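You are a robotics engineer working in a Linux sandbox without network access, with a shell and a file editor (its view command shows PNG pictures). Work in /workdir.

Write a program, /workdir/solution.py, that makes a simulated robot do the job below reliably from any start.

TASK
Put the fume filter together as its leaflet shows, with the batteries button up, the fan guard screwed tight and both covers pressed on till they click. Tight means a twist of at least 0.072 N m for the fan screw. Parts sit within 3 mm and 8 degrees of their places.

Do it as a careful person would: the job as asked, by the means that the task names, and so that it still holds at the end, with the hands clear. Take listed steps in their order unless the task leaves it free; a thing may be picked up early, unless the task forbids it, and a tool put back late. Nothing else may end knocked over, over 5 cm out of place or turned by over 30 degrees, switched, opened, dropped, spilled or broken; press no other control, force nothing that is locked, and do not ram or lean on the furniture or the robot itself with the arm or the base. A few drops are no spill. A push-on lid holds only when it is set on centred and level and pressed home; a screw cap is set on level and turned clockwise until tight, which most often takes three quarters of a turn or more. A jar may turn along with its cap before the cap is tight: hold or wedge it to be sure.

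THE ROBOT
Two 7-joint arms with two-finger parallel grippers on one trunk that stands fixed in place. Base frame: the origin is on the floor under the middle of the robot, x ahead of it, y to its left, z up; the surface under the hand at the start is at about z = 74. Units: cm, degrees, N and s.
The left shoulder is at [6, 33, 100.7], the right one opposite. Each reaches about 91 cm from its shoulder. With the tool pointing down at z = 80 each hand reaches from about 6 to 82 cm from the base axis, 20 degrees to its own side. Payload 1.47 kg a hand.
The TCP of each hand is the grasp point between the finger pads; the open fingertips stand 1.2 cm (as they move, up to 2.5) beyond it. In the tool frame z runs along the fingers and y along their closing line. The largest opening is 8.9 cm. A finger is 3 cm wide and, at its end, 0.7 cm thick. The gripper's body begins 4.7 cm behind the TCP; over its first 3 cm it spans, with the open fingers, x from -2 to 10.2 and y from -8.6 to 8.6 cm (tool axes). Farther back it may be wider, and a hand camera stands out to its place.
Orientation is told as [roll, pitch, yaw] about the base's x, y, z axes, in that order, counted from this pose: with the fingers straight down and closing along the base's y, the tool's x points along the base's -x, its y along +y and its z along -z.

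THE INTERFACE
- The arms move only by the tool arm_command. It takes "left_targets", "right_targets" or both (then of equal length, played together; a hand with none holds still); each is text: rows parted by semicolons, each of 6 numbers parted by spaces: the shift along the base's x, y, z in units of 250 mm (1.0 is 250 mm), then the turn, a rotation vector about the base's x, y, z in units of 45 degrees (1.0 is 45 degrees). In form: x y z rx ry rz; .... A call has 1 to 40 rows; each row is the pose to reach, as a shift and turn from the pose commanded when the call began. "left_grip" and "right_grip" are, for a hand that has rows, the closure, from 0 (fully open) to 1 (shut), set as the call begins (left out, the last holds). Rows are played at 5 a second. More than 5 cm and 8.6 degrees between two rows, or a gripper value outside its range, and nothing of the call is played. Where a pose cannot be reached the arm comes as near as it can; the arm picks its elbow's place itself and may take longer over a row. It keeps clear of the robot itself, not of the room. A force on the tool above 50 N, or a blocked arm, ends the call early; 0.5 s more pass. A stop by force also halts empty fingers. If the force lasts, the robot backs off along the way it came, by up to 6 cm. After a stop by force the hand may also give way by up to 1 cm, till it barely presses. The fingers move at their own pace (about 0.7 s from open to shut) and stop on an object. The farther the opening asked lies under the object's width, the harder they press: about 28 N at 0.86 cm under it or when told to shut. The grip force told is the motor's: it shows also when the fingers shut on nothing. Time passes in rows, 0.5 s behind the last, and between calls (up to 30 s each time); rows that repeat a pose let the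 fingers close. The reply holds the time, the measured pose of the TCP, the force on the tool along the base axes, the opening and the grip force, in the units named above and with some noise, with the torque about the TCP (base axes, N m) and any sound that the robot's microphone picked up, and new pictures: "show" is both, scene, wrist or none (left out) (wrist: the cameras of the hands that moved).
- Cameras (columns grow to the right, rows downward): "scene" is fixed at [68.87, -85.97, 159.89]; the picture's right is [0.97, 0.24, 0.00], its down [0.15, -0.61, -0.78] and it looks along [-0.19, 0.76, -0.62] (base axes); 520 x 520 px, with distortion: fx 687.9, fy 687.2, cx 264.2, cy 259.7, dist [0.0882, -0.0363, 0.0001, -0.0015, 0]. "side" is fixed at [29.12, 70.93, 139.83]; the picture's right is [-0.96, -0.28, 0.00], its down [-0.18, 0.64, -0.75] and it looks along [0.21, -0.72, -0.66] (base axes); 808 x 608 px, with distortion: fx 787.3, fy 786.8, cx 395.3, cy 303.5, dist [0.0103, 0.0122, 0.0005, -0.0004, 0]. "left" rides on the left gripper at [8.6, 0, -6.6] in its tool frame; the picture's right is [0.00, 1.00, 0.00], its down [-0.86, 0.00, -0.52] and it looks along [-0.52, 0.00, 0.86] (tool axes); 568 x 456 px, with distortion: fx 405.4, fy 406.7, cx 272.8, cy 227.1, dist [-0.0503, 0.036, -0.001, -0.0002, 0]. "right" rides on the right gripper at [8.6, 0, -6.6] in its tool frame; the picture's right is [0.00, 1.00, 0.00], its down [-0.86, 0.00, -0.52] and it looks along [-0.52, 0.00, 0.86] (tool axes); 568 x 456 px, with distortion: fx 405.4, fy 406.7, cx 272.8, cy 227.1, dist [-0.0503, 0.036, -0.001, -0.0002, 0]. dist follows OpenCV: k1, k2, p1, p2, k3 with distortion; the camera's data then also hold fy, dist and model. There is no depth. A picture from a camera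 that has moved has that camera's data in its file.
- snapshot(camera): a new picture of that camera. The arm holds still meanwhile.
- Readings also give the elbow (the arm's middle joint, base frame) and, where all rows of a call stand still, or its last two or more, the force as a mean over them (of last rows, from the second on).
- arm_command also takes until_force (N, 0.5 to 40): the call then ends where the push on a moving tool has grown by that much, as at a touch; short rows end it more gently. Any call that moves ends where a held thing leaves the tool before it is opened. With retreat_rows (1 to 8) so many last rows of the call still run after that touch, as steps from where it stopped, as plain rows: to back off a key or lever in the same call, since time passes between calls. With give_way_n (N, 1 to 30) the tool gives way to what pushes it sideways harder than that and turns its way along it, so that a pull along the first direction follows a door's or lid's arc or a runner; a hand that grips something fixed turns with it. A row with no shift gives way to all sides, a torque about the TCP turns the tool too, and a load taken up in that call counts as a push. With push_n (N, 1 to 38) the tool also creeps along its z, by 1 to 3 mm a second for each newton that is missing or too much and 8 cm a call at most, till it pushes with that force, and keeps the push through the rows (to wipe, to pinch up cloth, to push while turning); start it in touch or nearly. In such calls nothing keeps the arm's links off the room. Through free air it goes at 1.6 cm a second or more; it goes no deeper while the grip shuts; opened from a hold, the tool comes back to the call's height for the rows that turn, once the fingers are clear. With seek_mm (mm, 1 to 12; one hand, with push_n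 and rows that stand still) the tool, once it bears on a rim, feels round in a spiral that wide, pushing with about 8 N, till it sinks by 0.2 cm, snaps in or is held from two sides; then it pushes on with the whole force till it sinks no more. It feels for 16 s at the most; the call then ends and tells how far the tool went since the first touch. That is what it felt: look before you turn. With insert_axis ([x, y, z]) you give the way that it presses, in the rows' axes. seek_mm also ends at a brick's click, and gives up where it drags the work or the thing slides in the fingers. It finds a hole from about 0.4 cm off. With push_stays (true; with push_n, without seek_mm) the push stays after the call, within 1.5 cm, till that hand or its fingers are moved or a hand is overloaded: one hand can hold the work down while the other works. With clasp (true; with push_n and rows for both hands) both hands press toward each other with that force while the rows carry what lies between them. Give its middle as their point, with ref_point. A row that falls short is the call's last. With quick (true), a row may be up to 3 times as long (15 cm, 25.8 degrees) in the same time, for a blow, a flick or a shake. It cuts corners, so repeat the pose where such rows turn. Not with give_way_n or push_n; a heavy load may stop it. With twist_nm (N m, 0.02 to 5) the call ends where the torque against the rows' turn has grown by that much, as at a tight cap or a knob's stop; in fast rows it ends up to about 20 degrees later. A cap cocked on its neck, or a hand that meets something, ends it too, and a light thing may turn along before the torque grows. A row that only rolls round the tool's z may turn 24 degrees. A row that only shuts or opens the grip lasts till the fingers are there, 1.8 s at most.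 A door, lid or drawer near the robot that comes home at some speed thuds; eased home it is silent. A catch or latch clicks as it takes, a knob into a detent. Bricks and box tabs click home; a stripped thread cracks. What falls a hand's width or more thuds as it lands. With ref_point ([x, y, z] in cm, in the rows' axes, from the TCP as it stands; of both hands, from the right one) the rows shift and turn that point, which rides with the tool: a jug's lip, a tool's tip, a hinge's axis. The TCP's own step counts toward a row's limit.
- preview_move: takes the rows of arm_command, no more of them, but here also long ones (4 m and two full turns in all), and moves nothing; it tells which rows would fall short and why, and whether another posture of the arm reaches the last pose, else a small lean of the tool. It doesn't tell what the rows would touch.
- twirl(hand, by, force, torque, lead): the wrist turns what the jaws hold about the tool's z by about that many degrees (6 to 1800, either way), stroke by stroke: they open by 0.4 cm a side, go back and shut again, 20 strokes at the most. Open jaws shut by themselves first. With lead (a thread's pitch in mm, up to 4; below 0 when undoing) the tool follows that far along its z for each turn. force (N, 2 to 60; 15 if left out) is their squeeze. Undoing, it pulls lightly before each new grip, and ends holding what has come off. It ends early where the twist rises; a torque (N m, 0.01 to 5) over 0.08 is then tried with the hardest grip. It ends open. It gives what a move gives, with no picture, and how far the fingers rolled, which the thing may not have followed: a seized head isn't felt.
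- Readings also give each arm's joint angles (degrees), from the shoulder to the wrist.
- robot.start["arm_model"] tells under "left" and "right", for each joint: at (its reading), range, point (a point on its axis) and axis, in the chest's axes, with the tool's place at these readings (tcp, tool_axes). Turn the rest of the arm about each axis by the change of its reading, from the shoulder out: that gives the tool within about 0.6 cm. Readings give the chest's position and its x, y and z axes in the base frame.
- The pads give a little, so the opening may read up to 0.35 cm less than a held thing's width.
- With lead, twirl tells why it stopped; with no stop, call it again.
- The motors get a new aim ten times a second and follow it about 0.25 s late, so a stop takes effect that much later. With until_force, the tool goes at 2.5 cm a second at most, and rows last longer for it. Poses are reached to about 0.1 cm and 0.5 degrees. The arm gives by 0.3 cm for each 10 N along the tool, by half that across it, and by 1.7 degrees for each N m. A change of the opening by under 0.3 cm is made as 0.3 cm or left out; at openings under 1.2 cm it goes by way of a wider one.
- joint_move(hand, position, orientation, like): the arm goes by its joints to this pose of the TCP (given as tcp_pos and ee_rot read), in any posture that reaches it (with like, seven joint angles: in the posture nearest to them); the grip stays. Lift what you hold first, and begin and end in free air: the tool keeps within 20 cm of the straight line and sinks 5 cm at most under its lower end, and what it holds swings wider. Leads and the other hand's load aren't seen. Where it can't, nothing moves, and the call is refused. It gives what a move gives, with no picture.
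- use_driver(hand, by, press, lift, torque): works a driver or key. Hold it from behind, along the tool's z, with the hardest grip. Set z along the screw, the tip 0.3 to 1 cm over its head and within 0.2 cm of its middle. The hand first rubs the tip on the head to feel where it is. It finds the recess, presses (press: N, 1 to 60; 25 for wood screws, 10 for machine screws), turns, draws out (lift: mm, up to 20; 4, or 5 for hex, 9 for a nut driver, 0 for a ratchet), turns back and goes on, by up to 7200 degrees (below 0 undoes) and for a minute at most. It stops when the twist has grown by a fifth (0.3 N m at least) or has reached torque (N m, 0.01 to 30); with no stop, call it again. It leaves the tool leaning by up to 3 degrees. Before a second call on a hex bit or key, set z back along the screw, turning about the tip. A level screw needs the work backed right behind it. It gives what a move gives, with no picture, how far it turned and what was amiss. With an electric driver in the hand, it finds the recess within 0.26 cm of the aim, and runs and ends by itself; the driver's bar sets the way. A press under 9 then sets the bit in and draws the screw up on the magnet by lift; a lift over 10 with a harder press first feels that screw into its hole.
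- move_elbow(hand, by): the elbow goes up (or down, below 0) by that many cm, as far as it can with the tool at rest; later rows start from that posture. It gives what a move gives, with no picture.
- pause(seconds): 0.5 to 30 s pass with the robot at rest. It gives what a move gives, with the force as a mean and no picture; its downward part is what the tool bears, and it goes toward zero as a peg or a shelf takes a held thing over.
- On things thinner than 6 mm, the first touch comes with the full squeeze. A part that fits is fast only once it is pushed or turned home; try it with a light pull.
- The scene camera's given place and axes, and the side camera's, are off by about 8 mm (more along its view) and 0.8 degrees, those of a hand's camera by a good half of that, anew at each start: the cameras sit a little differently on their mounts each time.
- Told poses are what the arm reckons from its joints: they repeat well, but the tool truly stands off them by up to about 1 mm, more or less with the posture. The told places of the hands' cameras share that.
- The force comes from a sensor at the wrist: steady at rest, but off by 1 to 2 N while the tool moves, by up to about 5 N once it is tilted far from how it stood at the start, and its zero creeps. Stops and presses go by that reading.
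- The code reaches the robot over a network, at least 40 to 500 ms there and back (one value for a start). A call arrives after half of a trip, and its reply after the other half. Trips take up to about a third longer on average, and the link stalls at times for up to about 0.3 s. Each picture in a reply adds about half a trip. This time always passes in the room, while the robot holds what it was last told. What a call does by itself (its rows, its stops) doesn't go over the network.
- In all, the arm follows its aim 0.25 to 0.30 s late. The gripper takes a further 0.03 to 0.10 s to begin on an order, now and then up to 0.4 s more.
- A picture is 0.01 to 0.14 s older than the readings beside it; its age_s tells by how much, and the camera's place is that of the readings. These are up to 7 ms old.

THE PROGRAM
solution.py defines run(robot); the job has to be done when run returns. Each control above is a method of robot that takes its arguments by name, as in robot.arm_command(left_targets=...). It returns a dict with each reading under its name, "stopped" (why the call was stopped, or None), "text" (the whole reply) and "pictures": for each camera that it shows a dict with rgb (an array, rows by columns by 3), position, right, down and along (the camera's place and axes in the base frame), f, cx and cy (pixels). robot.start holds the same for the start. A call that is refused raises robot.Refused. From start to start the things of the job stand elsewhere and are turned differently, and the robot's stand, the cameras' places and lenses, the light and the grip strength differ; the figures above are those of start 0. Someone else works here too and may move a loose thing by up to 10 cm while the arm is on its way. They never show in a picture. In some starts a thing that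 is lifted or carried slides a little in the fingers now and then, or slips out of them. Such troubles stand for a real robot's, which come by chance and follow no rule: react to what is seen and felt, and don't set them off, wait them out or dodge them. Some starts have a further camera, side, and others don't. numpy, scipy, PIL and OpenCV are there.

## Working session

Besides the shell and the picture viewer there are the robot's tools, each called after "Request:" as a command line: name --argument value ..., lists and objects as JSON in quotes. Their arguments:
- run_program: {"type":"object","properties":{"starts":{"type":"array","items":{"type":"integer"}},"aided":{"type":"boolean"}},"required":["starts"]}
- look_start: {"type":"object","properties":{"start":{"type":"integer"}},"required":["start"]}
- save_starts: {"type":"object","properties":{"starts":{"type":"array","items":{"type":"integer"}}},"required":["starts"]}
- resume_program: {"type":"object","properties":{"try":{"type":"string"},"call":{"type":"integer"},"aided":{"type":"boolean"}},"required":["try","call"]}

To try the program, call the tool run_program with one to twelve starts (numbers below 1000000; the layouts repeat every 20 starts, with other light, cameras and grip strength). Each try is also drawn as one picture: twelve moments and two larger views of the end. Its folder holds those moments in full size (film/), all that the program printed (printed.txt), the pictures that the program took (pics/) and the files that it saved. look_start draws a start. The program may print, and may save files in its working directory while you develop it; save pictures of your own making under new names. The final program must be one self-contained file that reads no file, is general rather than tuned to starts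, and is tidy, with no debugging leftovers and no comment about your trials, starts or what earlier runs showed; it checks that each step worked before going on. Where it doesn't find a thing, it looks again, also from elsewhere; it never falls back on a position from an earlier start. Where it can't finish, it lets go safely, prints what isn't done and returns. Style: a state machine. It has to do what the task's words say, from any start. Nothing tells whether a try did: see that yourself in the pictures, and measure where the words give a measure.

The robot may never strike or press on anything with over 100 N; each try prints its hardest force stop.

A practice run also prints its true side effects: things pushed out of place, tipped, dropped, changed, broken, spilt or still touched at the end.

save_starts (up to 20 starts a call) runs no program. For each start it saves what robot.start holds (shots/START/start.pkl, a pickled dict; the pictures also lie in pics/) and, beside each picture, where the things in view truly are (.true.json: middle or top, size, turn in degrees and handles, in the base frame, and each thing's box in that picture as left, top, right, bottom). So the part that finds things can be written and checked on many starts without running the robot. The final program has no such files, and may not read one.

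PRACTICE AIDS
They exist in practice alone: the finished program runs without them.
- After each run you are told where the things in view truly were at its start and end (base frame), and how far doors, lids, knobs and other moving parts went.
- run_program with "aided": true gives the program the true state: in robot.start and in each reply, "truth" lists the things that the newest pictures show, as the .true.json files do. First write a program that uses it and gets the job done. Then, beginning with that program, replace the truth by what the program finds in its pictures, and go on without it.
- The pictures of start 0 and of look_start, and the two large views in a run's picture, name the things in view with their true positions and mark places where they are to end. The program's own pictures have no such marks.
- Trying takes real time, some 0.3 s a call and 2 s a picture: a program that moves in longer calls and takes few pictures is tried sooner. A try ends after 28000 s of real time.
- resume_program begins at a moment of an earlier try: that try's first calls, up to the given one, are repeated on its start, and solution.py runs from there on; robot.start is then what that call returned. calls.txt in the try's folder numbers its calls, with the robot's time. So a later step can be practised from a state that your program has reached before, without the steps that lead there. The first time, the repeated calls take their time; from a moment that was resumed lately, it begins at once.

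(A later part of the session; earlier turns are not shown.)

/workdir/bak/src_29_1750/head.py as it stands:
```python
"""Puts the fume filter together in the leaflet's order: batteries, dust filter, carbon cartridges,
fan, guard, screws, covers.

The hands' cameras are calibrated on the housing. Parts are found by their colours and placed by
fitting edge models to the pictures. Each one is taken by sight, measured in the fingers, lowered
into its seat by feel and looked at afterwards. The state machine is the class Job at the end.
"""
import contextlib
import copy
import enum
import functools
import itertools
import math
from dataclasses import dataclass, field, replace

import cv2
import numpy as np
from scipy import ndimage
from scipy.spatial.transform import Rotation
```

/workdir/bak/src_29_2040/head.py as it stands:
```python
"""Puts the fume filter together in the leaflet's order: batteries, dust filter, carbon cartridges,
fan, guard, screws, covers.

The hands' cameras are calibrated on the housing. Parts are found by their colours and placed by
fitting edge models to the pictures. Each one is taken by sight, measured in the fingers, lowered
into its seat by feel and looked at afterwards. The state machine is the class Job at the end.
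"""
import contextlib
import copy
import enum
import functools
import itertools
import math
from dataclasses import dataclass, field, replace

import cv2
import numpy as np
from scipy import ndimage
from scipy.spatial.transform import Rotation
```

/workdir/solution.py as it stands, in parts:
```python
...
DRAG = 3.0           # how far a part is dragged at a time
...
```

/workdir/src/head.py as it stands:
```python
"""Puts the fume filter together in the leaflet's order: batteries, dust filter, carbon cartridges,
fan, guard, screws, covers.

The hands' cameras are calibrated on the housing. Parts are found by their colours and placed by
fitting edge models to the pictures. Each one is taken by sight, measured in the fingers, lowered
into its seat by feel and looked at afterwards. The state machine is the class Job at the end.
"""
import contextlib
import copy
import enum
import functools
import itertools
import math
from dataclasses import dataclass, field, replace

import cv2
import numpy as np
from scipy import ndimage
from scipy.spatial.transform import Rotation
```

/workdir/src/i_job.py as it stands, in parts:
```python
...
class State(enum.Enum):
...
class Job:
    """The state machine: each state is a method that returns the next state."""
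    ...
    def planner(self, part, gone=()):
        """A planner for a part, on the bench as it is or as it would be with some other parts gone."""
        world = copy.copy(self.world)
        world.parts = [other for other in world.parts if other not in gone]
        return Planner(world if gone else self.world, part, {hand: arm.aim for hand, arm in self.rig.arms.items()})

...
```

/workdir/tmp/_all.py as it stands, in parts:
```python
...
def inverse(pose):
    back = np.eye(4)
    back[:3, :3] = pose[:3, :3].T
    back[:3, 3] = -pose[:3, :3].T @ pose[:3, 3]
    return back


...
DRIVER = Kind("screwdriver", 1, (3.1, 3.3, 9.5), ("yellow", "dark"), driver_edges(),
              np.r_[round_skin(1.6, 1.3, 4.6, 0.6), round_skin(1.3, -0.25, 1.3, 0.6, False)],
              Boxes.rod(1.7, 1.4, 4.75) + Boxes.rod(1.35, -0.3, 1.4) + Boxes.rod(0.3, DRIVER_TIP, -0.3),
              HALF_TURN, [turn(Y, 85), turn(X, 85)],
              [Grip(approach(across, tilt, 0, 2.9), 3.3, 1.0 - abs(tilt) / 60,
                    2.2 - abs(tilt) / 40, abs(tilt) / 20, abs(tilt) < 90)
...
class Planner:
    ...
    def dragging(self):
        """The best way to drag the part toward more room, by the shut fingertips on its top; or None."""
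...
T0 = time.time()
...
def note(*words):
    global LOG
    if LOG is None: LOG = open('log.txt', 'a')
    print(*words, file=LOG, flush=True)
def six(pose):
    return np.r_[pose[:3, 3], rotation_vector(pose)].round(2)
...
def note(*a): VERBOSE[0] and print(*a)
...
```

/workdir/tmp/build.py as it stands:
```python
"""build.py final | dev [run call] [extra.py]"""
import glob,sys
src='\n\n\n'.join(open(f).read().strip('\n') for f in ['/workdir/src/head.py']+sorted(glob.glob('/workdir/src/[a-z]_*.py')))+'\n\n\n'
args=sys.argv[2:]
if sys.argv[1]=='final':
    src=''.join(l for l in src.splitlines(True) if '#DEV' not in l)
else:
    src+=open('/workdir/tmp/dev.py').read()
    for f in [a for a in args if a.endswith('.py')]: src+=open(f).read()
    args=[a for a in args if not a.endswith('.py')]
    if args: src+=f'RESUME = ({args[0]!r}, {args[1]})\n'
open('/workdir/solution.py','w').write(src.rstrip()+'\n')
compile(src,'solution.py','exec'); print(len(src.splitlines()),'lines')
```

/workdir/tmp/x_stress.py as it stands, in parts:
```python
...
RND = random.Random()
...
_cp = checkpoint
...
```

```bash
cd /workdir; head -c 29900 src/i_job.py
```

```text
# --------------------------------------------------------------------------- the job

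class State(enum.Enum):
    CALIBRATE = enum.auto()
    SURVEY = enum.auto()
    PLAN = enum.auto()
    TAKE = enum.auto()
    DRIVE = enum.auto()
    FIT = enum.auto()
    PRESS = enum.auto()
    CHECK = enum.auto()
    SET_DOWN = enum.auto()
    DRAG = enum.auto()
    LOCATE = enum.auto()
    REVIEW = enum.auto()
    RECOVER = enum.auto()
    FINISH = enum.auto()
    END = enum.auto()


FIRST_LOOKS = ((55, -6, 32), (55, -6, 42), (55, -18, 36), (55, 8, 36), (44, 0, 36))
CALIBRATION_VIEWS = ((90, 31, 28), (0, 0, 20), (90, 0, 18), (90, 31, 19), (180, 15, 20), (270, 0, 18),
                     (0, -15, 22), (180, 35, 22), (90, 50, 20), (225, 20, 20))
SURVEY_ATTITUDES = ((90, 31), (0, 5), (90, 0))
PECKS = 0.13 * np.array([(0, 0), (-1, 0), (1, 0), (-0.3, -1), (0.3, 1), (-2, 0), (2, 0), (-1, 1), (1, -1)])
COVERS, THIN = (BLUE_COVER, GREEN_COVER), (SCREW, DRIVER)
MOST_SETBACKS = 10             # for each step
SNUG, TIGHTENING = 0.04, 0.11  # N m: by the fingers, and by the driver
PITCH = 0.8                    # mm
MOST_OFF_AXIS = 0.9            # how far the driver may have slid off the tool's axis
TIGHT_TIP = 2.0                # the height of the driver's tip in a screw that is all the way down


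class Job:
    """The state machine: each state is a method that returns the next state."""

    def __init__(self, robot):
        self.robot, self.world = robot, World()
        self.rig = Rig(robot, self.world)
        self.steps = leaflet_steps()
        self.state = State.CALIBRATE
        self.calibrated = False
        self.surveys = self.setbacks = self.redone = 0
        self.survey_due = 3                           # at so many setbacks all is looked over anew
        self.part = self.transfer = self.then = None  # what is being moved, how, and to what end
        self.detour = None                            # the step that stands a screw in the rack
        self.located = None                           # a part that was lost and has just been found again

    @property
    def arm(self):
        return self.rig.arm

    @property
    def step(self):
        return self.detour or next((step for step in self.steps if not step.part), None)

    @property
    def loose_screws(self):
        return [step for step in self.steps if step.kind is SCREW and not step.tight]

    def planner(self, part, gone=()):
        """A planner for a part, on the bench as it is or as it would be with some other parts gone."""
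        world = copy.copy(self.world)
        world.parts = [other for other in world.parts if other not in gone]
        return Planner(world if gone else self.world, part, {hand: arm.aim for hand, arm in self.rig.arms.items()})

    def run(self):
        while self.state is not State.END:
            checkpoint(self)  #DEV
            try:
                self.state = getattr(self, self.state.name.lower())()
            except Exception as trouble:  # whatever goes wrong, the held part is to be put down safely
                isinstance(trouble, Trouble) or note("BUG", __import__("traceback").format_exc())  #DEV
                print(f"{self.state.name.lower()}, {self.step.kind.name if self.step else 'end'}: {trouble}")
                note("TROUBLE", trouble)  #DEV
                self.setbacks += 1
                self.state = State.RECOVER
            if self.setbacks > MOST_SETBACKS and self.state is not State.END:
                self.state = State.FINISH if self.setbacks <= MOST_SETBACKS + 3 else State.END
        self.report()

    def report(self):
        undone = [step.kind.name for step in self.steps if not step.part]
        undone += ["tightening a screw"] * len(self.loose_screws)
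        print("Not done: " + ", ".join(undone) if undone else "The fume filter is put together.")

    # ----- finding things

    def calibrate(self):
        """Finds the housing, and from it how the cameras and fingers of both hands sit."""
        world, rig = self.world, self.rig
        for hand in reversed(HANDS):
            rig.arms[hand].set_opening(OPEN)
            rig.arms[hand].swing(parked(hand))
        rig.arm = rig.arms["right"]
        x, y, away = FIRST_LOOKS[self.setbacks % len(FIRST_LOOKS)]
        self.arm.swing(aimed_at(facing("right", 90, 31), np.array([x, y, DECK]), away))
        housing, match = spot_housing(self.arm.look())
        if match < 0.4:
            raise Trouble("the housing is not seen")
        world.housing, world.leaflet = housing, housing @ shift(0, 13.5, TABLE_TOP) @ turn(X, LEAFLET_SLOPE)
        for hand in HANDS:
            mount = rig.arms[hand].mount = Mount()
            poses = [aimed_at(facing(hand, yaw, pitch), world.housing[:3, 3], away + self.setbacks)
                     for yaw, pitch, away in CALIBRATION_VIEWS]
            poses = [pose for pose in poses if Space(world, hand).room(pose, OPEN) > 0.3][:6]
            housing = calibrate(rig.views_from(hand, poses), world.housing) if poses else None
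            if housing is None:
                raise Trouble("the housing is not seen clearly")
            if hand == "right":
                world.housing = housing
            mount.base = world.housing @ inverse(housing)
        self.calibrated, self.setbacks = True, 0
        return State.SURVEY

    def survey(self):
        """Looks over the whole bench, each time from other places, and takes stock of the loose parts."""
        world, rig, views, self.detour = self.world, self.rig, [], None
        yaw, pitch = SURVEY_ATTITUDES[self.surveys % len(SURVEY_ATTITUDES)]
        end = 30 + 3 * (self.surveys % 4)
        for hand in sorted(HANDS, key=lambda hand: hand != self.arm.hand):
            spots = [(-SIDE[hand] * x, y, BOARD_TOP) for y, xs in ((4, (2, 16, end)), (-13, (end, 16, 2)))
                     for x in xs]
            poses = [rig.outlook(hand, yaw, pitch, spot, 28) for spot in place(world.housing, spots)]
            views += rig.views_from(hand, [pose for pose in poses if pose is not None])
        if self.surveys:
            world.follow(views)
        elif (foot := spot_leaflet(views, world.housing)) is not None:
            world.leaflet = foot
        self.surveys, self.survey_due, world.obstacles = self.surveys + 1, self.setbacks + 3, Boxes()
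        world.parts = [part for part in world.parts if part.fitted
                       or not (part is self.part or Search(world, part.kind, views, part).misses(part.pose))]
        self.part = None
        for kind in KINDS:
            self.take_stock(kind, views)
        if world.loose(self.step.kind) or world.lying_on_housing():
            return State.PLAN
        world.mishaps.clear()
        self.part = Part(self.step.kind, world.housing @ self.step.seat)
        if self.is_seated(self.step, self.part, rig.views_of(self.part.pose[:3, 3])):
            world.parts.append(self.part)
            return State.PRESS if self.part.kind in COVERS else self.step_done()
        self.part = None
        raise Trouble("the part is not found")

    def take_stock(self, kind, views):
        """Finds the parts of a kind in the views; a doubtful find is looked at from close by."""
        world, shunned = self.world, []
        if kind is DRIVER and not any(part.kind is DRIVER for part in world.parts):
            pose, merit = Search(world, kind, views).in_stand()
            note("driver", six(inverse(world.housing) @ pose), merit)  #DEV
            if merit > 0.4:
                world.parts.append(Part(kind, pose))
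        thorough = self.surveys > 1 and kind is self.step.kind
        while sum(part.kind is kind for part in world.parts) < kind.count and len(shunned) < 3:
            found = Search(world, kind, views).best(thorough or bool(shunned), shunned)
            if not found or found[1] < 0.15:
                return
            note("found", kind.name, six(inverse(world.housing) @ found[0]), round(found[1], 2))  #DEV
            part = Part(kind, found[0])
            world.parts.append(part)
            if not (found[1] > 0.5 and world.stands_plainly(part) or self.inspect(part)):
                world.parts.remove(part)
                shunned.append(found[0])

    def inspect(self, part, point=None, away=19):
        """Looks for a part from several sides, round a point or its last known place.
        Returns whether it is found."""
        point = part.pose[:3, 3] if point is None else point
        seats = [raised(self.world.housing @ step.seat, over) for step in self.steps
                 if step.kind is part.kind and not step.part for over in np.arange(0, step.entry, 1.4)]
        for _ in range(3):
            views = self.rig.views_of(point, away)
            search = Search(self.world, part.kind, views, part)
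            hints = [pose for pose in [part.pose] + seats if np.linalg.norm(pose[:3, 3] - point) < 5]
            found = views and search.near(point, hints)
            note("inspect", part.kind.name, found and (six(inverse(self.world.housing) @ found[0]), round(found[1], 2)))  #DEV
            if not found or found[1] < (0.4 if away < 25 else 0.2):
                return False
            part.pose = search.righted(found[0], views)
            for view in views: show(view, part.kind.edges, part.pose, "inspect")  #DEV
            if away < 25 and np.linalg.norm(part.pose[:3, 3] - point) < 1.5 + max(part.kind.size) / 2:
                return True
            point, away = part.pose[:3, 3], 19
        return False

    def locate(self):
        """Finds the part in hand again: in its seat, near its last place, or by a new survey."""
        world, part, step = self.world, self.part, self.step
        seat = world.housing @ step.seat
        if part.kind is step.kind and distance(part.pose, seat) < 8:
            views = self.rig.views_of(place(seat, part.kind.size[2] / 2 * Z))
            if self.is_seated(step, part, views):
                return State.PRESS if part.kind in COVERS else self.step_done()
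        point = np.r_[part.pose[:2, 3], world.floor(part.pose[None, :3, 3], part) + 1]
        if self.inspect(part, point) or self.inspect(part, point, 32):
            self.located = part
            return State.PRESS if step.presses < 2 and self.is_stuck(step, part) else State.PLAN
        return State.SURVEY

    def is_stuck(self, step, part):
        """Whether a part stands upright in a step's seat, well past the rim."""
        pose = inverse(self.world.housing @ step.seat) @ part.pose
        return (part.kind is step.kind and part.kind not in (FAN, GUARD, SCREW, DRIVER) and pose[2, 2] > 0.99
                and np.linalg.norm(pose[:2, 3]) < 0.3 and pose[2, 3] < step.entry - 0.8)

    def is_seated(self, step, part, views):
        """Whether the views show a part in a step's seat; if so, its pose is set to that."""
        if not views:
            return False
        self.world.follow(views)
        kind, seat = part.kind, self.world.housing @ step.seat
        search = Search(self.world, kind, views, part)
        if step in RACK_STEPS:
            seat, merit = search.in_rack() or (seat, 0.0)
            seated = merit > 0.4
        elif kind is SCREW:
            seated = self.world.has_screw(seat, views)
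        elif kind is DRIVER:
            seat, merit = search.in_stand()
            seated = merit > 0.4
            note("seated?", six(inverse(self.world.housing) @ seat), round(merit, 2))  #DEV
        else:
            pose, merit = search.fitted(seat, views, (0.1, 0.1, 0.3, 1.5, 1.5, 1.5))
            off, turned = (0.22, 2.5) if kind in COVERS + (FAN, GUARD) else (0.3, 5)
            seated = merit > 0.4 and distance(pose, seat) < off and swivel(pose, seat) < turned
            note("seated?", six(inverse(seat) @ pose), round(merit, 2)); show(views[0], kind.edges, pose, "seat")  #DEV
        if seated:
            part.pose = seat
        return seated

    def review(self):
        """Sees whether the guard, or else the bare fan, is still in its seat; if not, it is to fit again."""
        stack = [step for step in self.steps if step.kind in (FAN, GUARD) and step.part][-1:]
        screws = [step for step in self.steps if step.kind is SCREW and step.part]
        views = stack and self.rig.views_of(stack[0].part.pose[:3, 3])
        if not views or any(self.is_seated(step, step.part, views) for step in stack + screws):
            self.world.in_doubt = False
            return State.PLAN
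        for step in screws:
            self.take_back(step)
        self.part, stack[0].part = stack[0].part, None
        self.part.fitted, self.world.in_doubt = False, self.part.kind is GUARD
        self.redone += 1
        return State.PLAN if self.inspect(self.part) else State.SURVEY

    def take_back(self, step):
        self.world.parts.remove(step.part)
        step.part, step.tight = None, False
        self.redone += 1

    # ----- moving a part

    def plan(self):
        """Picks a transfer: into the seat, else to a better place, else of a neighbour out of the way.
        What lies on the housing is taken first."""
        self.detour = None
        step, lying = self.step, self.world.lying_on_housing()
        if step is None:
            return State.FINISH
        if self.world.in_doubt and not lying:
            return State.REVIEW
        planners = [self.planner(part) for part in lying[:1] or self.world.loose(step.kind)]
        if not planners or self.setbacks >= self.survey_due:
            self.part = None
            return State.SURVEY
        self.part, self.transfer = planners[0].part, None
        if self.part.kind is step.kind and (step.kind is DRIVER or not (lying[1:] or self.world.in_doubt)):
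            self.plan_step(planners)
        if not self.transfer:
            self.plan_staging(planners)
        if not self.transfer:
            raise Trouble("there is no way to take the part")
        self.part = self.transfer.part
        t = self.transfer; note("plan", self.part.kind.name, t.hand, self.then.name, "rack" * bool(self.detour), "tilt", t.grip and round(t.grip.tilt), "spare" * (t.grip in t.part.kind.spares), "w", t.grip and t.grip.width, round(t.opening, 1), "cost", round(t.cost, 2), six(inverse(self.world.housing) @ t.pose), six(t.goal))  #DEV
        return State.DRAG if self.then is State.DRAG else State.TAKE

    def plan_step(self, planners):
        """Looks for a transfer that does the step, or else stands its screw in the rack."""
        step = self.step
        if step.kind is DRIVER and self.loose_screws:
            self.transfer, self.then = planners[0].driving([s.part.pose for s in self.loose_screws]), State.DRIVE
        for target in [step] + (self.world.free_racks() if step.kind is SCREW else []):
            if not self.transfer:
                self.transfer, self.then = cheapest(planner.fitting(target) for planner in planners), State.FIT
                self.detour = target if self.transfer and target is not step else None

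    def plan_staging(self, planners):
        """Looks for a transfer to a free place: of the part, or else of one that is in the way; else for a drag."""
        world, kind, step = self.world, self.part.kind, self.next_step(self.part)
        self.transfer, self.then = first(planner.staging(step) for planner in planners), State.SET_DOWN
        if self.transfer:
            return
        needed = self.part.boxes + (SCREW.boxes.at(world.housing @ RACK).grown(2) if kind is SCREW else Boxes())
        gaps = {part: part.boxes.gap(needed, 7) for part in world.parts
                if not part.fitted and part is not self.part and part.kind is not DRIVER}
        near = [part for part in sorted(gaps, key=gaps.get) if gaps[part] < 6]
        if near and self.planner(self.part, near).staging(step):
            self.transfer = first(self.planner(part).staging(self.next_step(part)) for part in near)
        if not self.transfer:
            self.transfer, self.then = planners[0].dragging(), State.DRAG

    def next_step(self, part):
        """The step that a loose part is to do next."""
        if part.kind is SCREW:
            return (self.world.free_racks(part) or RACK_STEPS)[0]
        return next(step for step in self.steps if step.kind is part.kind and not step.part)

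    def sight(self, slack):
        """Looks at the part that is to be taken, and moves the grip along with it. Returns whether it is seen."""
        transfer, view = self.transfer, self.arm.look()
        pose, merit = Search(self.world, self.part.kind, [view], self.part).track(transfer.pose, [view])
        note("sight", six(shift(*-transfer.pose[:3, 3]) @ pose @ inverse(transfer.pose) @ shift(*transfer.pose[:3, 3])), round(merit, 2)); show(view, self.part.kind.edges, pose, "sight")  #DEV
        seen = merit > 0.4 and distance(pose, transfer.pose) < slack
        if seen:
            transfer.take = pose @ inverse(transfer.pose) @ transfer.take
            transfer.pose = self.part.pose = pose
        return seen

    def aim_at_holder(self):
        """Corrects the goal by a view from above: the tilted hand will see the rack or the stand edge on."""
        world, rig, hand = self.world, self.rig, self.arm.hand
        point = (world.housing @ self.step.seat)[:3, 3]
        poses = (rig.outlook(hand, yaw, pitch, point, 17) for pitch in (31, 10) for yaw in (90, 45, 135))
        views = rig.views_from(hand, [pose for pose in poses if pose is not None][:1])
        moved = world.holder_shift(self.step, views) if views else None
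        if moved is not None:
            self.transfer.goal = inverse(world.housing) @ moved @ world.housing @ self.transfer.goal

    def take(self):
        """Goes to the part by sight, grips it and lifts it."""
        transfer, rig, planner = self.transfer, self.rig, self.planner(self.part)
        rig.use(transfer.hand)
        arm = self.arm
        self.world.mishaps.append(transfer)
        if self.then is State.FIT and self.step.holder and transfer.grip.tilt > 1:
            self.aim_at_holder()
        arm.set_opening(transfer.opening)
        rig.travel(planner.hover(transfer.take, transfer.opening))
        located, self.located = self.located, None
        if not self.sight(1.0) and self.part is not located:  # something may hide it from here
            raise Trouble("the part is not where it was")
        if planner.room_to_take(transfer.hand, transfer.take, transfer.grip.width, transfer.opening) < 0.08:
            self.setbacks += 0.5
            return State.PLAN
        if arm.feel(raised(transfer.take, 0.5), 4, 1.0):
            raise Trouble("the fingers met something")
        self.sight(0.4)
        if self.part.kind is SCREW and transfer.grip.tilt > 1:  # so low that the fingertips touch what it lies on
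            arm.steer(raised(transfer.take, 0.3), 2)
            if arm.feel(raised(arm.aim, -0.6), 2, 0.15):
                transfer.pose = raised(transfer.pose, arm.tool[2, 3] - transfer.take[2, 3])
        else:
            arm.steer(transfer.take, 1, until_force=4)
        note("at take", six(inverse(transfer.take) @ arm.tool))  #DEV
        rig.grasp(transfer)
        self.world.mishaps.clear()
        if self.then is State.DRIVE:  # it is to go back turned as it stands
            transfer.goal = frame(Z, (inverse(self.world.housing) @ rig.held)[:3, 1], STAND[:3, 3])
        arm.glide(raised(arm.aim, 4.0 if self.part.kind is DRIVER else 3.0), 1.5)
        return self.then

    def set_down(self):
        """Stands the held part on a free place."""
        rig = self.rig
        goal = self.world.housing @ self.transfer.goal
        rig.come_down(rig.carrying(goal, 1.5))
        self.arm.glide(rig.carrying(goal, 0.9), 0.5, until_force=3)
        if rig.lower(goal, 2, beyond=0.9) > 0.8:
            self.world.obstacles += rig.part.kind.boxes.at(goal).grown(1.0)
            raise Trouble("something is in the way")
        rig.release()
        self.setbacks += 0.5
        rig.rise()
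        return State.PLAN if self.inspect(self.part) else State.LOCATE

    def drag(self):
        """Drags a part that cannot be gripped where it lies, with the shut fingertips on its top."""
        transfer, rig = self.transfer, self.rig
        way = (self.world.housing @ transfer.goal - transfer.pose)[:3, 3]
        rig.use(transfer.hand)
        arm = self.arm
        self.world.mishaps.append(transfer)
        arm.set_opening(0)
        rig.travel(self.planner(self.part).hover(transfer.take, 0))
        self.sight(1.0)
        if arm.feel(raised(transfer.take, 0.6), 4, 1.0):
            raise Trouble("the fingers met something")
        arm.feel(raised(transfer.take, -0.6), 2, 0.15)
        arm.play([arm.aim] * 3, push_n=2)
        arm.glide(shift(*way) @ arm.aim, 0.3, push_n=2)
        self.part.pose = shift(*way / 2) @ self.part.pose
        self.setbacks += 0.5
        rig.rise()
        arm.set_opening(OPEN)
        return State.LOCATE

    def aim_point(self, view):
        """The pose at which the held part is to be let go, as a view from over the seat shows it."""
        world, step, load = self.world, self.step, self.rig.load.at(view.tool).grown(0.1)
        if step.holder:
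            moved = world.holder_shift(step, [view], self.part, load) if view.tool[2, 2] < -0.98 else None
            return (np.eye(4) if moved is None else moved) @ world.housing @ self.transfer.goal
        world.follow([view], self.part, load)
        goal = world.housing @ self.transfer.goal
        if step.kind is SCREW:
            hole = world.screw_hole(goal, [view], load)
            if hole is None:
                raise Trouble("the guard is not seen in its seat")
            goal = placed_at(goal, hole - (step.entry + SCREW_TIP) * Z)
        return goal

    def fit(self):
        """Brings the held part over its seat, aims by sight, lowers it by feel and lets go."""
        rig, arm, step = self.rig, self.arm, self.step
        rim = step.entry - step.fall
        for _ in range(3):
            view = rig.come_down(rig.carrying(self.world.housing @ self.transfer.goal, rim + 1.0))
            if not rig.hold_seen and step.kind is not DRIVER:  # the driver has no other place to go
                raise Trouble("the part is not seen in the fingers")
            goal = self.aim_point(view)
            if Space(self.world, arm.hand, self.part).room(rig.carrying(goal, step.slack), arm.width) < 0:
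                raise Trouble("the part has slid too far in the fingers")
            arm.steer(rig.carrying(goal, rim + 0.25), until_force=4)
            note("aimed", six(shift(*-goal[:3, 3]) @ rig.held @ inverse(goal) @ shift(*goal[:3, 3])))  #DEV
            arm.sounds = ""
            if (self.peck if step.kind in THIN else self.insert)(goal, rim):
                return self.let_go(goal)
            arm.glide(raised(arm.aim, goal[2, 3] + rim + 1.0 - rig.held[2, 3]), 1.0)
        raise Trouble("the part does not go in")

    def insert(self, goal, rim):
        """Lowers the held part into its seat, feeling round where it is caught. Returns whether it is in."""
        rig, arm, slack = self.rig, self.arm, self.step.slack
        if rig.lower(goal, 3, rim) < slack:
            return True
        arm.look()  #DEV
        sunk = arm.play([arm.aim], push_n=8, seek_mm=2.5)
        note("sought", six(shift(*-goal[:3, 3]) @ rig.held @ inverse(goal) @ shift(*goal[:3, 3])), arm.reading["text"].split("chest axes")[1][70:])  #DEV
        snapped = sunk and self.part.kind in COVERS and rig.held[2, 3] < goal[2, 3] + 0.6
        return snapped or rig.lower(goal, 3, rim) < slack

    def peck(self, goal, rim):
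        """Lowers a thin part at one spot after another, till it finds its hole: dragged about, it would
        turn in the fingers. Returns whether it is in."""
        rig, arm = self.rig, self.arm
        ahead = frame(Z, arm.tool[:3, 1])[:3, :2]
        for spot in PECKS:
            if spot.any():
                arm.look()  #DEV
                arm.glide(raised(arm.aim, goal[2, 3] + rim + 0.4 - rig.held[2, 3]), 0.5)
                arm.steer(rig.carrying(shift(*ahead @ spot) @ goal, rim + 0.2), 2)
                note("peck", six(shift(*-goal[:3, 3]) @ rig.held @ inverse(goal) @ shift(*goal[:3, 3])))  #DEV
            if rig.lower(goal, 2, rim, -0.1) < self.step.slack:
                return True
        return False

    def let_go(self, goal):
        """Lets go of the part in its seat: a thin one once it bears on something, a cover after a push."""
        rig, arm, kind = self.rig, self.arm, self.part.kind
        if kind in THIN:
            rig.lower(goal, 1.5)
        clicked = kind in COVERS and arm.press((12, 22, 28))
        rig.release()
        if kind is SCREW and not self.detour:
            self.run_down(goal)
        arm.glide(raised(arm.aim, 5), 2.0)
        return self.step_done() if clicked else State.PRESS if kind in COVERS else State.CHECK

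    def run_down(self, screw):
        """Turns a screw that stands on its thread with the fingers, till it is snug."""
        arm = self.arm
        head = np.r_[screw[:2, 3], self.part.pose[2, 3] + HEAD]
        start = frame(-Z, arm.tool[:3, 1], head + (fingertip(0.9) - 0.1) * Z)
        arm.steer(start, 2)
        tell(self.robot, arm, "before")  #DEV
        arm.call("twirl", hand=arm.hand, by=1800, lead=PITCH, torque=SNUG)
        arm.commanded = arm.told
        tell(self.robot, arm, "twirl")  #DEV

    def press(self):
        """Presses a part that has not gone home yet, with the shut fingers on its middle."""
        rig, arm, step = self.rig, self.arm, self.step
        top = place(self.world.housing @ step.seat, step.kind.size[2] / 2 * Z)
        pose = placed_at(facing(arm.hand, 90), top + fingertip(0) * Z)
        step.presses += 1
        rig.rise()
        arm.set_opening(0)
        rig.travel(raised(pose, 4))
        arm.sounds = ""
        arm.feel(raised(pose, -0.5), 3)
        home = arm.press((20, 30, 38) if step.kind in COVERS else (8,)) or arm.tool[2, 3] - pose[2, 3] < 0.15
        arm.glide(raised(pose, 6), 2.0)
        arm.set_opening(OPEN)
        if not home:
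            raise Trouble("the part does not go home")
        return self.step_done() if step.kind in COVERS else State.CHECK

    def check(self):
        """Sees whether the part that was let go is in its seat."""
        if not self.is_seated(self.step, self.part, [self.arm.look()]):
            raise Trouble("the part is not seen in its seat")
        return self.step_done()

    def step_done(self):
        if self.detour:
            self.setbacks += 0.5
        elif self.part.kind is DRIVER and self.loose_screws:
            self.setbacks += 1
            for step in self.loose_screws:
                if not self.is_seated(step, step.part, self.rig.views_of(step.part.pose[:3, 3])):
                    self.take_back(step)
        else:
            self.part.pose = self.world.housing @ self.step.seat
            self.part.fitted, self.step.part = True, self.part
            self.setbacks, self.survey_due = self.redone, self.redone + 3
        self.part = self.transfer = None
        return State.PLAN

    # ----- screws

    def drive(self):
        """Tightens the screws with the driver in the hand; it then goes back into its stand."""
        for step in self.loose_screws:
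            for _ in range(4):
                if step.tight or not self.aim_driver(step.part.pose):
                    break
                step.tight = self.turn_screw()
        return State.FIT

    def aim_driver(self, screw):
        """Sets the driver's tip over the head of the screw at a pose. Returns whether that could be done."""
        rig, arm, world, planner = self.rig, self.arm, self.world, self.planner(self.part)
        head = place(screw, -SCREW_TIP * Z)
        hover = planner.pointing(arm.hand, head + 2.1 * Z, rig.hold)
        if hover is None:
            return False
        view = rig.come_down(hover)
        if not rig.hold_seen or angle_between(rig.hold[:3, 2], -Z) > 4.5:
            return False
        load = rig.load.at(view.tool).grown(0.1)
        world.follow([view], self.part, load)
        hole = world.screw_hole(screw, [view], load)
        if hole is None:
            return False
        pose = planner.pointing(arm.hand, np.r_[hole[:2], head[2] + 0.7], rig.hold)
        note("driver hold", six(rig.hold @ turn(X, 180)))  #DEV
        if pose is None or abs(rig.hold[0, 3]) > MOST_OFF_AXIS:
            return False
        arm.steer(pose, until_force=4)
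        return True

    def turn_screw(self):
        """Drives the screw under the driver's tip. Returns whether it ends all the way down and tight."""
        rig, arm = self.rig, self.arm
        start, slack = arm.aim, arm.read("wrist_torque")[2]
        stopped = arm.call("use_driver", hand=arm.hand, by=3600, press=10, lift=4, torque=TIGHTENING)
        arm.commanded = arm.told
        note(arm.reading["text"].split("chest axes")[1][70:], "tip", place(inverse(self.world.housing) @ rig.held, DRIVER_TIP * Z))  #DEV
        down = abs(place(rig.held, DRIVER_TIP * Z)[2] - self.world.level(TIGHT_TIP)) < 0.3
        arm.unwind(slack)  # a bit that is twisted in the recess would lift the housing along
        for _ in range(3):
            arm.glide(raised(arm.aim, 0.25), 0.1, 2)
        rig.rise(4)
        arm.swing(placed_at(start, arm.aim[:3, 3]))
        return down and "twist has grown" in (stopped or "")

    # ----- setbacks and the end

    def recover(self):
        """Sets a held part down for a new grip, where that can be done; else looks for the part again."""
        rig = self.rig
        if not self.calibrated:
            return State.CALIBRATE
        self.world.in_doubt |= self.step is not None and self.step.kind is GUARD
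        if rig.part and not self.arm.gripped:
            rig.lose()
        rig.
```

```bash
cd /workdir; tail -c +29901 src/i_job.py; cat src/d_things.py
```

```text
rise()
        if not rig.part:
            self.arm.set_opening(OPEN)
            return State.LOCATE if self.part else State.PLAN
        self.transfer.take, self.transfer.pose = self.arm.tool, rig.held
        planner, step = self.planner(rig.part), self.next_step(rig.part)
        if step in RACK_STEPS and self.then is State.FIT and not self.detour:  # it goes back where it stood
            self.detour, self.transfer.goal = step, placed_at(self.transfer.goal, step.seat[:3, 3] + step.fall * Z)
            return State.FIT
        transfer = first(planner.putting(self.transfer, goals) for rest in rig.part.kind.rests
                         if rig.part.kind is not DRIVER for goals in planner.placings(step, rest))
        if transfer:
            self.transfer, self.then, self.detour = transfer, State.SET_DOWN, None
        return self.then

    def finish(self):
        """Lets go of what is still held, where it bears on something, and takes the hand aside."""
        rig = self.rig
        if rig.part and self.arm.gripped:
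            self.arm.feel(raised(self.arm.aim, self.world.level(TABLE_TOP) - rig.held[2, 3]), 3, 1.0)
            rig.release()
        rig.part = None
        if self.calibrated:
            rig.rise()
            rig.travel(parked(self.arm.hand))
        return State.END


def run(robot):
    Job(robot).run()
# --------------------------------------------------------------------------- the things
# The housing's frame lies in the middle of its deck, with x toward the fan.

DECK = 78.5  # the height at which the search for the housing begins
BOARD_TOP, TABLE_TOP, COLLAR, GUARD_TOP = -3.6, -4.5, 0.4, 1.73
FAN_X, SCREW_Y, WELL_X, WELL_Y = 5.5, 2.7, -7.4, 1.2
SLOTS = ((-4.4, 1.08), (-2.5, 1.68), (-0.3, 1.68))
SLOT_LENGTH = 4.68


def housing_edges():
    edges = Edges.rectangle(np.zeros(3), 18.4, 8.0) + Edges.ring(FAN_X * X, 1.99, 1)
    for side in (-1, 1):
        edges += Edges.ring(np.array([FAN_X, side * SCREW_Y, 0]), 0.245, 1)
        edges += Edges.ring(np.array([WELL_X, side * WELL_Y, COLLAR]), 0.935, 1)
    for x, width in SLOTS:
        edges += Edges.rectangle(np.array([x, 0, COLLAR]), width, SLOT_LENGTH, 1)
    return edges


HOUSING_EDGES = housing_edges()
HOUSING_BOXES = Boxes.spanning((-9.2, 9.2, -4, 4, BOARD_TOP, 0), (-5.2, 1.0, -2.6, 2.6, 0, COLLAR),
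                               (-8.7, -6.1, -2.45, 2.45, 0, COLLAR),
                               (2.65, 8.35, -2, 2, 0, COLLAR), (4, 7, -3.75, 3.75, 0, COLLAR))
BOARD = (-33, 33, -22, 11)
BOARD_BOXES = Boxes.spanning((*BOARD, TABLE_TOP, BOARD_TOP))
BENCH_BOXES = BOARD_BOXES + Boxes.spanning((-80, 80, -60, 60, -12, TABLE_TOP))
UNSEEN_BOXES = Boxes.spanning(  # whatever else may lie beyond the board's ends
    (-80, BOARD[0] - 4, -30, 20, TABLE_TOP, -0.3), (BOARD[1] + 4, 80, -30, 20, TABLE_TOP, -0.3))
BLOCK_BOXES = Boxes.spanning(  # the wooden blocks that are fixed to the board
    (-10.05, 10.05, -3.5, -1.5, BOARD_TOP, -2.9), (-10.05, 10.05, 1.5, 3.5, BOARD_TOP, -2.9),
    (-8.7, -6.7, -4.85, 4.85, BOARD_TOP, -2.9), (6.7, 8.7, -4.85, 4.85, BOARD_TOP, -2.9),
    (13.6, 19.4, -9.7, -7.3, BOARD_TOP, -2.3), (25.3, 27.7, -10.7, -8.3, BOARD_TOP, -0.6),
    (-27.7, -27.05, -7.2, -4.8, BOARD_TOP, -2.5), (-25.95, -25.3, -7.2, -4.8, BOARD_TOP, -2.5))
RACK = shift(16.5, -8.5, -2.3)  # the top of the block in whose holes a screw stands upright
RACK_HOLES = np.array([(-1.7, 0, 0), (1.7, 0, 0)])
RACK_EDGES = sum((Edges.ring(hole, 0.295, 1) for hole in RACK_HOLES), Edges.rectangle(0 * Z, 5.8, 2.4)).at(RACK)
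STAND_EDGES = (Edges.ring(0 * Z, 0.33, 1) + Edges.rectangle(0 * Z, 2.4, 2.4)).at(shift(26.5, -9.5, -0.6))
LEAFLET_WIDTH, LEAFLET_LENGTH, LEAFLET_SLOPE = 42.0, 30.0, 62.0
LEAFLET_BOXES = Boxes.spanning((-LEAFLET_WIDTH / 2, LEAFLET_WIDTH / 2, 0, LEAFLET_LENGTH, -1.5, 0))


@dataclass(eq=False)
class Grip:
    """A way to hold a part: the tool's pose in its frame, with the fingertips level with the
    point that is gripped; they go from least to most deeper."""
    pose: np.ndarray
    width: float
    least: float
    most: float
    cost: float
    fits: bool = False  # good for fitting the part into its seat

    @property
    def tilt(self):
        return angle_between(self.pose[:3, 2], -Z)

    def tool(self, depth):
        return self.pose @ shift(z=depth - fingertip(self.width))


def approach(across, tilt, offset=0.0, height=0.0, skew=0.0, lean=0.0):
    """The tool on an upright part: closing along one of its axes, tilted about that axis, turned by
    skew and tilted again by lean. It passes the point at a height on the part's axis by offset."""
    return frame(-Z, across, height * Z) @ turn(Y, -tilt) @ turn(Z, skew) @ turn(Y, -lean) @ shift(-offset)


@dataclass(eq=False)
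class Kind:
    name: str
    count: int
    size: tuple
    colours: tuple  # names of Shades, the most telling first
    edges: Edges
    skin: np.ndarray
    boxes: Boxes
    turns: list  # the rotations that leave it the same
    rests: list  # the rotations in which it stays on a level surface, the handiest first
    grips: list
    tell: Edges = Edges()  # the edges that tell its top from its foot
    trust: float = 0.15    # how much its colours count against its edges
    sharpness: float = 1.0  # how well its edges show, against those of a block
    bulk: Boxes = None     # of a hollow part, what nothing can reach into
    spares: tuple = ()     # more grips, for a part that has fallen into an awkward place

    @property
    def is_round(self):
        return self.turns is ROUND

    def hull(self):
        """The points on which it may rest."""
        return self.edges.points[::1 + len(self.edges.points) // 250]

    def resting(self, rest):
        """Its pose over a level surface on which it rests in this rotation."""
        return raised(rest, -place(rest, self.edges.points)[:, 2].min())


UPRIGHT, FLAT, ON_EDGE, UPSIDE_DOWN = np.eye(4), turn(Y, 90), turn(X, 90), turn(X, 180)
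ROUND = [turn(Z, yaw) for yaw in range(0, 360, 15)]
HALF_TURN = [UPRIGHT, turn(Z, 180)]
ANY_END = HALF_TURN + [UPSIDE_DOWN, turn(Y, 180)]
HEAD, SCREW_TIP = 1.05, -1.3  # the middle of a screw's head and its tip, along the screw


def block_grips(size, bite, fitting, axes=(0, 1)):
    """Grips of a block, at least bite deep; fitting gives the cost of each axis that may fit it."""
    least, most = bite - size[2] / 2, min(size[2] / 2, 2.4 - size[2] / 2)
    grips = [Grip(approach((X, Y)[axis], 0, offset), size[axis], least, most,
                  fitting.get(axis, 0.5) + abs(offset), axis in fitting)
             for axis in axes for offset in (0, 0.4, -0.4)]
    poses = [(approach((X, Y)[axis], side * tilt, offset), 1 + tilt / 30 + abs(offset))
             for axis in axes for side in (1, -1) for offset in (0, 0.6, -0.6)
             for tilt in (20, 35, 45, 60, 90, 120, 135, 180)]
    poses += [(approach((X, Y)[axis], 90, skew=skew, lean=lean), 5 + abs(lean) / 30)
              for axis in axes for skew in (90, -90) for lean in (0, 20, -20)]
    for pose, cost in poses:
        _, width, length = np.abs(pose[:3, :3].T) @ size
        grips.append(Grip(pose, width, bite - length / 2, min(0.6, 3.4 - length / 2), cost))
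    return grips


def spare_grips(size, bite, middle=0.0):
    """Grips of a block from all sides, also askew or by a corner."""
    grips, points = [], Edges.box(size).points
    for axis, side, tilt in itertools.product(range(3), (1, -1), range(0, 360, 15)):
        way = frame(np.eye(3)[axis - 1], side * np.eye(3)[axis]) @ turn(Y, tilt)
        sideways, _, along = place(inverse(way), points).T
        for share, skew in itertools.product((0, 0.5, -0.5, 1, -1), (0, 14, -14)):
            offset = share * (sideways.max() + 0.4)
            near = along[np.abs(sideways - offset) < 1.2].min()
            grips.append(Grip(shift(z=middle) @ way @ shift(offset) @ turn(Z, skew), size[axis], near + bite,
                              min(near + 2.2, along.min() + 4.5), abs(share) + abs(skew) / 14))
    return grips


def screw_grips():
    """With its head in the pads' corner, a screw goes in one move from lying to upright in the rack;
    from there it is fitted by its head from above. The other grips only move it."""
    grips = [Grip(approach(Y, tilt, -1.17, HEAD), 0.9, 0.15, 0.3, abs(tilt - 30) / 20, True)
             for tilt in (24, 28, 33, 38)]
    grips += [Grip(approach(Y, 0, 0, HEAD), 0.9, 0.2, 0.27, 0, True)]
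    slants = [(0, offset) for offset in (0, 0.8, -0.8, 1.25, -1.25)] + [
        (side * lean, side * 1.15) for lean in (12, 24, 40, 56) for side in (1, -1)]
    for (lean, offset), side in itertools.product(slants, (1, -1)):
        cost = 1 + abs(lean) / 20 + abs(offset) / 4
        grips += [Grip(approach(Y, side * 84, offset, HEAD, skew, lean), 0.9, 0.1, 0.47, cost + abs(skew) / 15)
                  for skew in (0, 20, -20, 40, -40)]
        grips += [Grip(approach(Y, 84, offset, 0, side * 90, lean), 2.6, 0.1, 0.47, cost + 4)]
    for height, side, skew in itertools.product((-0.8, -1.5, -2.2), (1, -1), (0, 20, -20, 40, -40)):  # by the shank
        grips += [Grip(approach(Y, side * 84, 0, height, skew), 0.48, -0.3, 0.4, 3 - height + abs(skew) / 15)]
    return grips


def block(name, count, size, colours, turns, bite, fitting, marks=Edges(), rounding=0.02):
    rests = [UPRIGHT, FLAT, ON_EDGE] + [UPSIDE_DOWN] * (turns is HALF_TURN)
    return Kind(name, count, size, colours, Edges.box(np.subtract(size, rounding)) + marks, box_skin(size),
                Boxes(np.zeros(3), np.eye(3), np.array(size) / 2), turns, rests, block_grips(size, bite, fitting),
                spares=spare_grips(size, bite))


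def cap(name, size, colours, bite, fitting, marks=Edges()):
    hollow = Edges.rectangle(-size[2] / 2 * Z, size[0] - 0.45, size[1] - 0.45, 1, -Z)
    top = Boxes((size[2] / 2 - 0.22) * Z, np.eye(3), (size[0] / 2, size[1] / 2, 0.22))
    solid = block(name, 1, size, colours, HALF_TURN, bite, fitting, marks, (0.04, 0.04, 0.07))
    return replace(solid, tell=hollow, bulk=top)


def opening_edges(top, *rings):
    """The openings in the top of the fan or its guard."""
    edges = Edges.ring(top * Z, 2.1, 1)
    for radius, dark in rings:
        edges += Edges.ring(top * Z, radius, dark)
    for side in (-1, 1):
        edges += Edges.ring(np.array([0, side * SCREW_Y, top]), 0.305, 1)
    return edges


BATTERY = Kind("battery", 2, (1.8, 1.8, 5.2), ("green",),
               Edges.cylinder(0.88, -2.55, 2.39) + Edges.ring(2.45 * Z, 0.69),
               round_skin(0.9, -2.6, 2.45, ends=False),
               Boxes.rod(0.88, -2.6, 2.42) + Boxes.spanning((-0.28, 0.28, -0.28, 0.28, 2.3, 2.6)), ROUND,
               [UPRIGHT, FLAT, UPSIDE_DOWN], block_grips((1.8, 1.8, 5.2), 1.0, {1: 0}, (1,)),
               tell=Edges.ring(2.6 * Z, 0.28, rim=True) + Edges.wall(0.28, 2.45, 2.6),
               spares=spare_grips((1.8, 1.8, 5.2), 1.1))
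FILTER = block("yellow filter", 1, (1.0, 4.6, 5.2), ("yellow",), ANY_END, 1.0, {0: 0, 1: 0.6})
FILTER.skin = FILTER.skin[(np.abs(FILTER.skin[:, 0, 1:]) > (1.9, 2.2)).any(1)]  # its frame alone is yellow
CARTRIDGE = block("carbon cartridge", 2, (1.6, 4.6, 5.2), ("dark",), ANY_END, 1.0, {1: 0})
FAN = block("fan", 1, (5.0, 6.8, 1.4), ("orange", "dark"), HALF_TURN, 0.6, {0: 0, 1: 0.2}, opening_edges(0.7))
GUARD = cap("fan guard", (5.6, 7.4, 0.9), ("grille",), 0.45, {0: 0, 1: 0.2},
            opening_edges(0.45, (1.73, -1), (1.5, 1), (1.17, -1), (0.95, 1)))
GUARD.skin = round_skin(2.0, -0.45, 0.45)[-12:]  # the grille alone tells it from the table
BLUE_COVER = cap("blue cover", (6.7, 5.7, 2.4), ("blue",), 1.0, {1: 0})
GREEN_COVER = cap("green cover", (3.1, 5.4, 2.4), ("green",), 1.0, {1: 0})
HEAD_EDGES = Edges.cylinder(0.45, 0.82, 1.28, 0.1)
SHANK_EDGES = (Edges.wall(0.24, -1.2, 0.8, spacing=0.12) + Edges.ring(SCREW_TIP * Z, 0.16, normal=-Z, rim=True)
               + Edges(core=Boxes.rod(0.39, 0.84, 1.26)))
SCREW = Kind("screw", 2, (0.9, 0.9, 2.6), ("shiny",), HEAD_EDGES + SHANK_EDGES,
             np.r_[round_skin(0.45, 0.8, 1.3, 0.2), round_skin(0.24, SCREW_TIP, 0.8, 0.2, False)],
             Boxes.rod(0.45, 0.8, 1.3) + Boxes.rod(0.24, SCREW_TIP, 0.8), ROUND,
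             [turn(Y, 84), UPSIDE_DOWN], screw_grips(), trust=0.3)


def driver_edges():
    """The handle is square with round corners, black between a yellow collar and cap; the bit is dark."""
    def body(heights, radii, outs, borders):
        return Edges.skin(np.multiply.outer(radii, outs) + np.multiply.outer(heights, Z)[:, None], borders)

    outs = compass(36)
    square = outs / (np.abs(outs) ** 2.8).sum(1, keepdims=True) ** (1 / 2.8) * (0.96, 1.02, 1)
    handle = body([-0.25, 0.05, 0.3, 0.77, 1.0, 1.25, 1.5, 1.8, 2.1, 2.4, 2.7, 3.0, 3.3, 3.6,
                   3.95, 4.25, 4.45, 4.6, 4.69, 4.74],
                  [1.24, 1.34, 1.31, 1.25, 1.32, 1.41, 1.47, 1.54, 1.57, 1.59, 1.59, 1.59, 1.59, 1.6,
                   1.61, 1.53, 1.34, 1.07, 0.58, 0.02], square, {3: 1, 14: -1})
    shaft = body(np.r_[-4.6, np.arange(-4.35, -0.3, 0.27)], [0.1] + [0.28] * 5 + [0.26] * 10, outs, {5: -1})
    return (handle + shaft + Edges.ring(-0.25 * Z, 1.3, normal=-Z, rim=True)
            + Edges(core=Boxes.rod(1.05, -0.2, 4.4) + Boxes.rod(1.33, 1.9, 4.1)))


DRIVER_TIP = -4.75
DRIVER = Kind("screwdriver", 1, (3.1, 3.3, 9.5), ("yellow", "dark"), driver_edges(),
              np.r_[round_skin(1.6, 1.3, 4.6, 0.6), round_skin(1.3, -0.25, 1.3, 0.6, False)],
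              Boxes.rod(1.7, 1.4, 4.75) + Boxes.rod(1.35, -0.3, 1.4) + Boxes.rod(0.3, DRIVER_TIP, -0.3),
              HALF_TURN, [turn(Y, 85), turn(X, 85)],
              [Grip(approach(across, tilt, 0, 2.9), 3.3, 1.0 - abs(tilt) / 60,
                    2.2 - abs(tilt) / 40, abs(tilt) / 20, abs(tilt) < 90)
               for across in (X, Y) for tilt in (0, 30, -30, 45, -45, 60, -60, 90, -90)],
              sharpness=0.72, spares=[grip for grip in spare_grips((3.2, 3.2, 2.6), 1.8, 2.8) if grip.width > 3])
KINDS = (DRIVER, FAN, BLUE_COVER, GREEN_COVER, GUARD, BATTERY, CARTRIDGE, FILTER, SCREW)  # as searched for
STAND = shift(26.5, -9.5, BOARD_TOP - DRIVER_TIP)


@dataclass(eq=False)
class Part:
    kind: Kind
    pose: np.ndarray
    fitted: bool = False

    @property
    def boxes(self):
        return self.kind.boxes.at(self.pose)


@dataclass(eq=False)
class Step:
    """A part goes into its seat, which is given in the housing's frame."""
    kind: Kind
    seat: np.ndarray
    entry: float                  # how far over its seat the part meets the rim
    slack: float                  # how far over the place of letting go it counts as inside
    fall: float = 0.0             # how far over its seat it is let go
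    floor: float = COLLAR + 0.05  # the height that the fingers stay over
    holder: Edges = None          # the block that has the seat, unless the housing has it
    part: Part = None             # the part, once it is in the seat
    tight: bool = False           # of a screw
    presses: int = 0              # how often the part was pressed on from above


def leaflet_steps():
    blocks = [(BATTERY, WELL_X, side * WELL_Y) for side in (1, -1)]
    blocks += [(kind, x, 0) for kind, (x, _) in zip((FILTER, CARTRIDGE, CARTRIDGE), SLOTS)]
    return ([Step(kind, shift(x, y, -0.6), 3.6, 2.8) for kind, x, y in blocks]
            + [Step(FAN, shift(FAN_X, 0, 0.7), 0.4, 0.17), Step(GUARD, shift(FAN_X, 0, 1.28), 0.57, 0.17)]
            + [Step(SCREW, shift(FAN_X, side * SCREW_Y, 1.2), GUARD_TOP + 0.1, 0.3) for side in (1, -1)]
            + [Step(DRIVER, STAND, 3.0, 1.0, holder=STAND_EDGES),
               Step(BLUE_COVER, shift(-2.1, 0, 1.2), 2.0, 0.22), Step(GREEN_COVER, shift(WELL_X, 0, 1.2), 1.85, 0.22)])


RACK_STEPS = [Step(SCREW, RACK @ shift(*hole), 1.3, 0.3, 0.55, BOARD_TOP, RACK_EDGES) for hole in RACK_HOLES]
```

```bash
cd /workdir/tmp; cat >> x_stress.py <<'EOF'
SALT = "b"
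_cp2 = checkpoint
def checkpoint(job):
    if time.time() - T0 > 5000 and not job.rig.part:
        note("WALL"); print("WALL CAP"); job.state = State.FINISH; job.calibrated and _cp(job); return
    _cp2(job)
FORCED = [0]
_plan = Job.plan
def plan(self):
    located = self.located
    state = _plan(self)
    if state is State.TAKE and located is self.part and FORCED[0] < 2 and self.part.kind is not DRIVER and RND.random() < 0.25:
        t = self.planner(self.part).dragging()
        note("FORCED DRAG", self.part.kind.name, bool(t))
        if t:
            FORCED[0] += 1; self.transfer, self.then, self.detour = t, State.DRAG, None
            note("drag plan", t.hand, six(inverse(self.world.housing) @ t.pose), six(t.goal))
            return State.DRAG
    return state
Job.plan = plan
EOF
python3 build.py dev x_stress.py
```

```text
2952 lines
```

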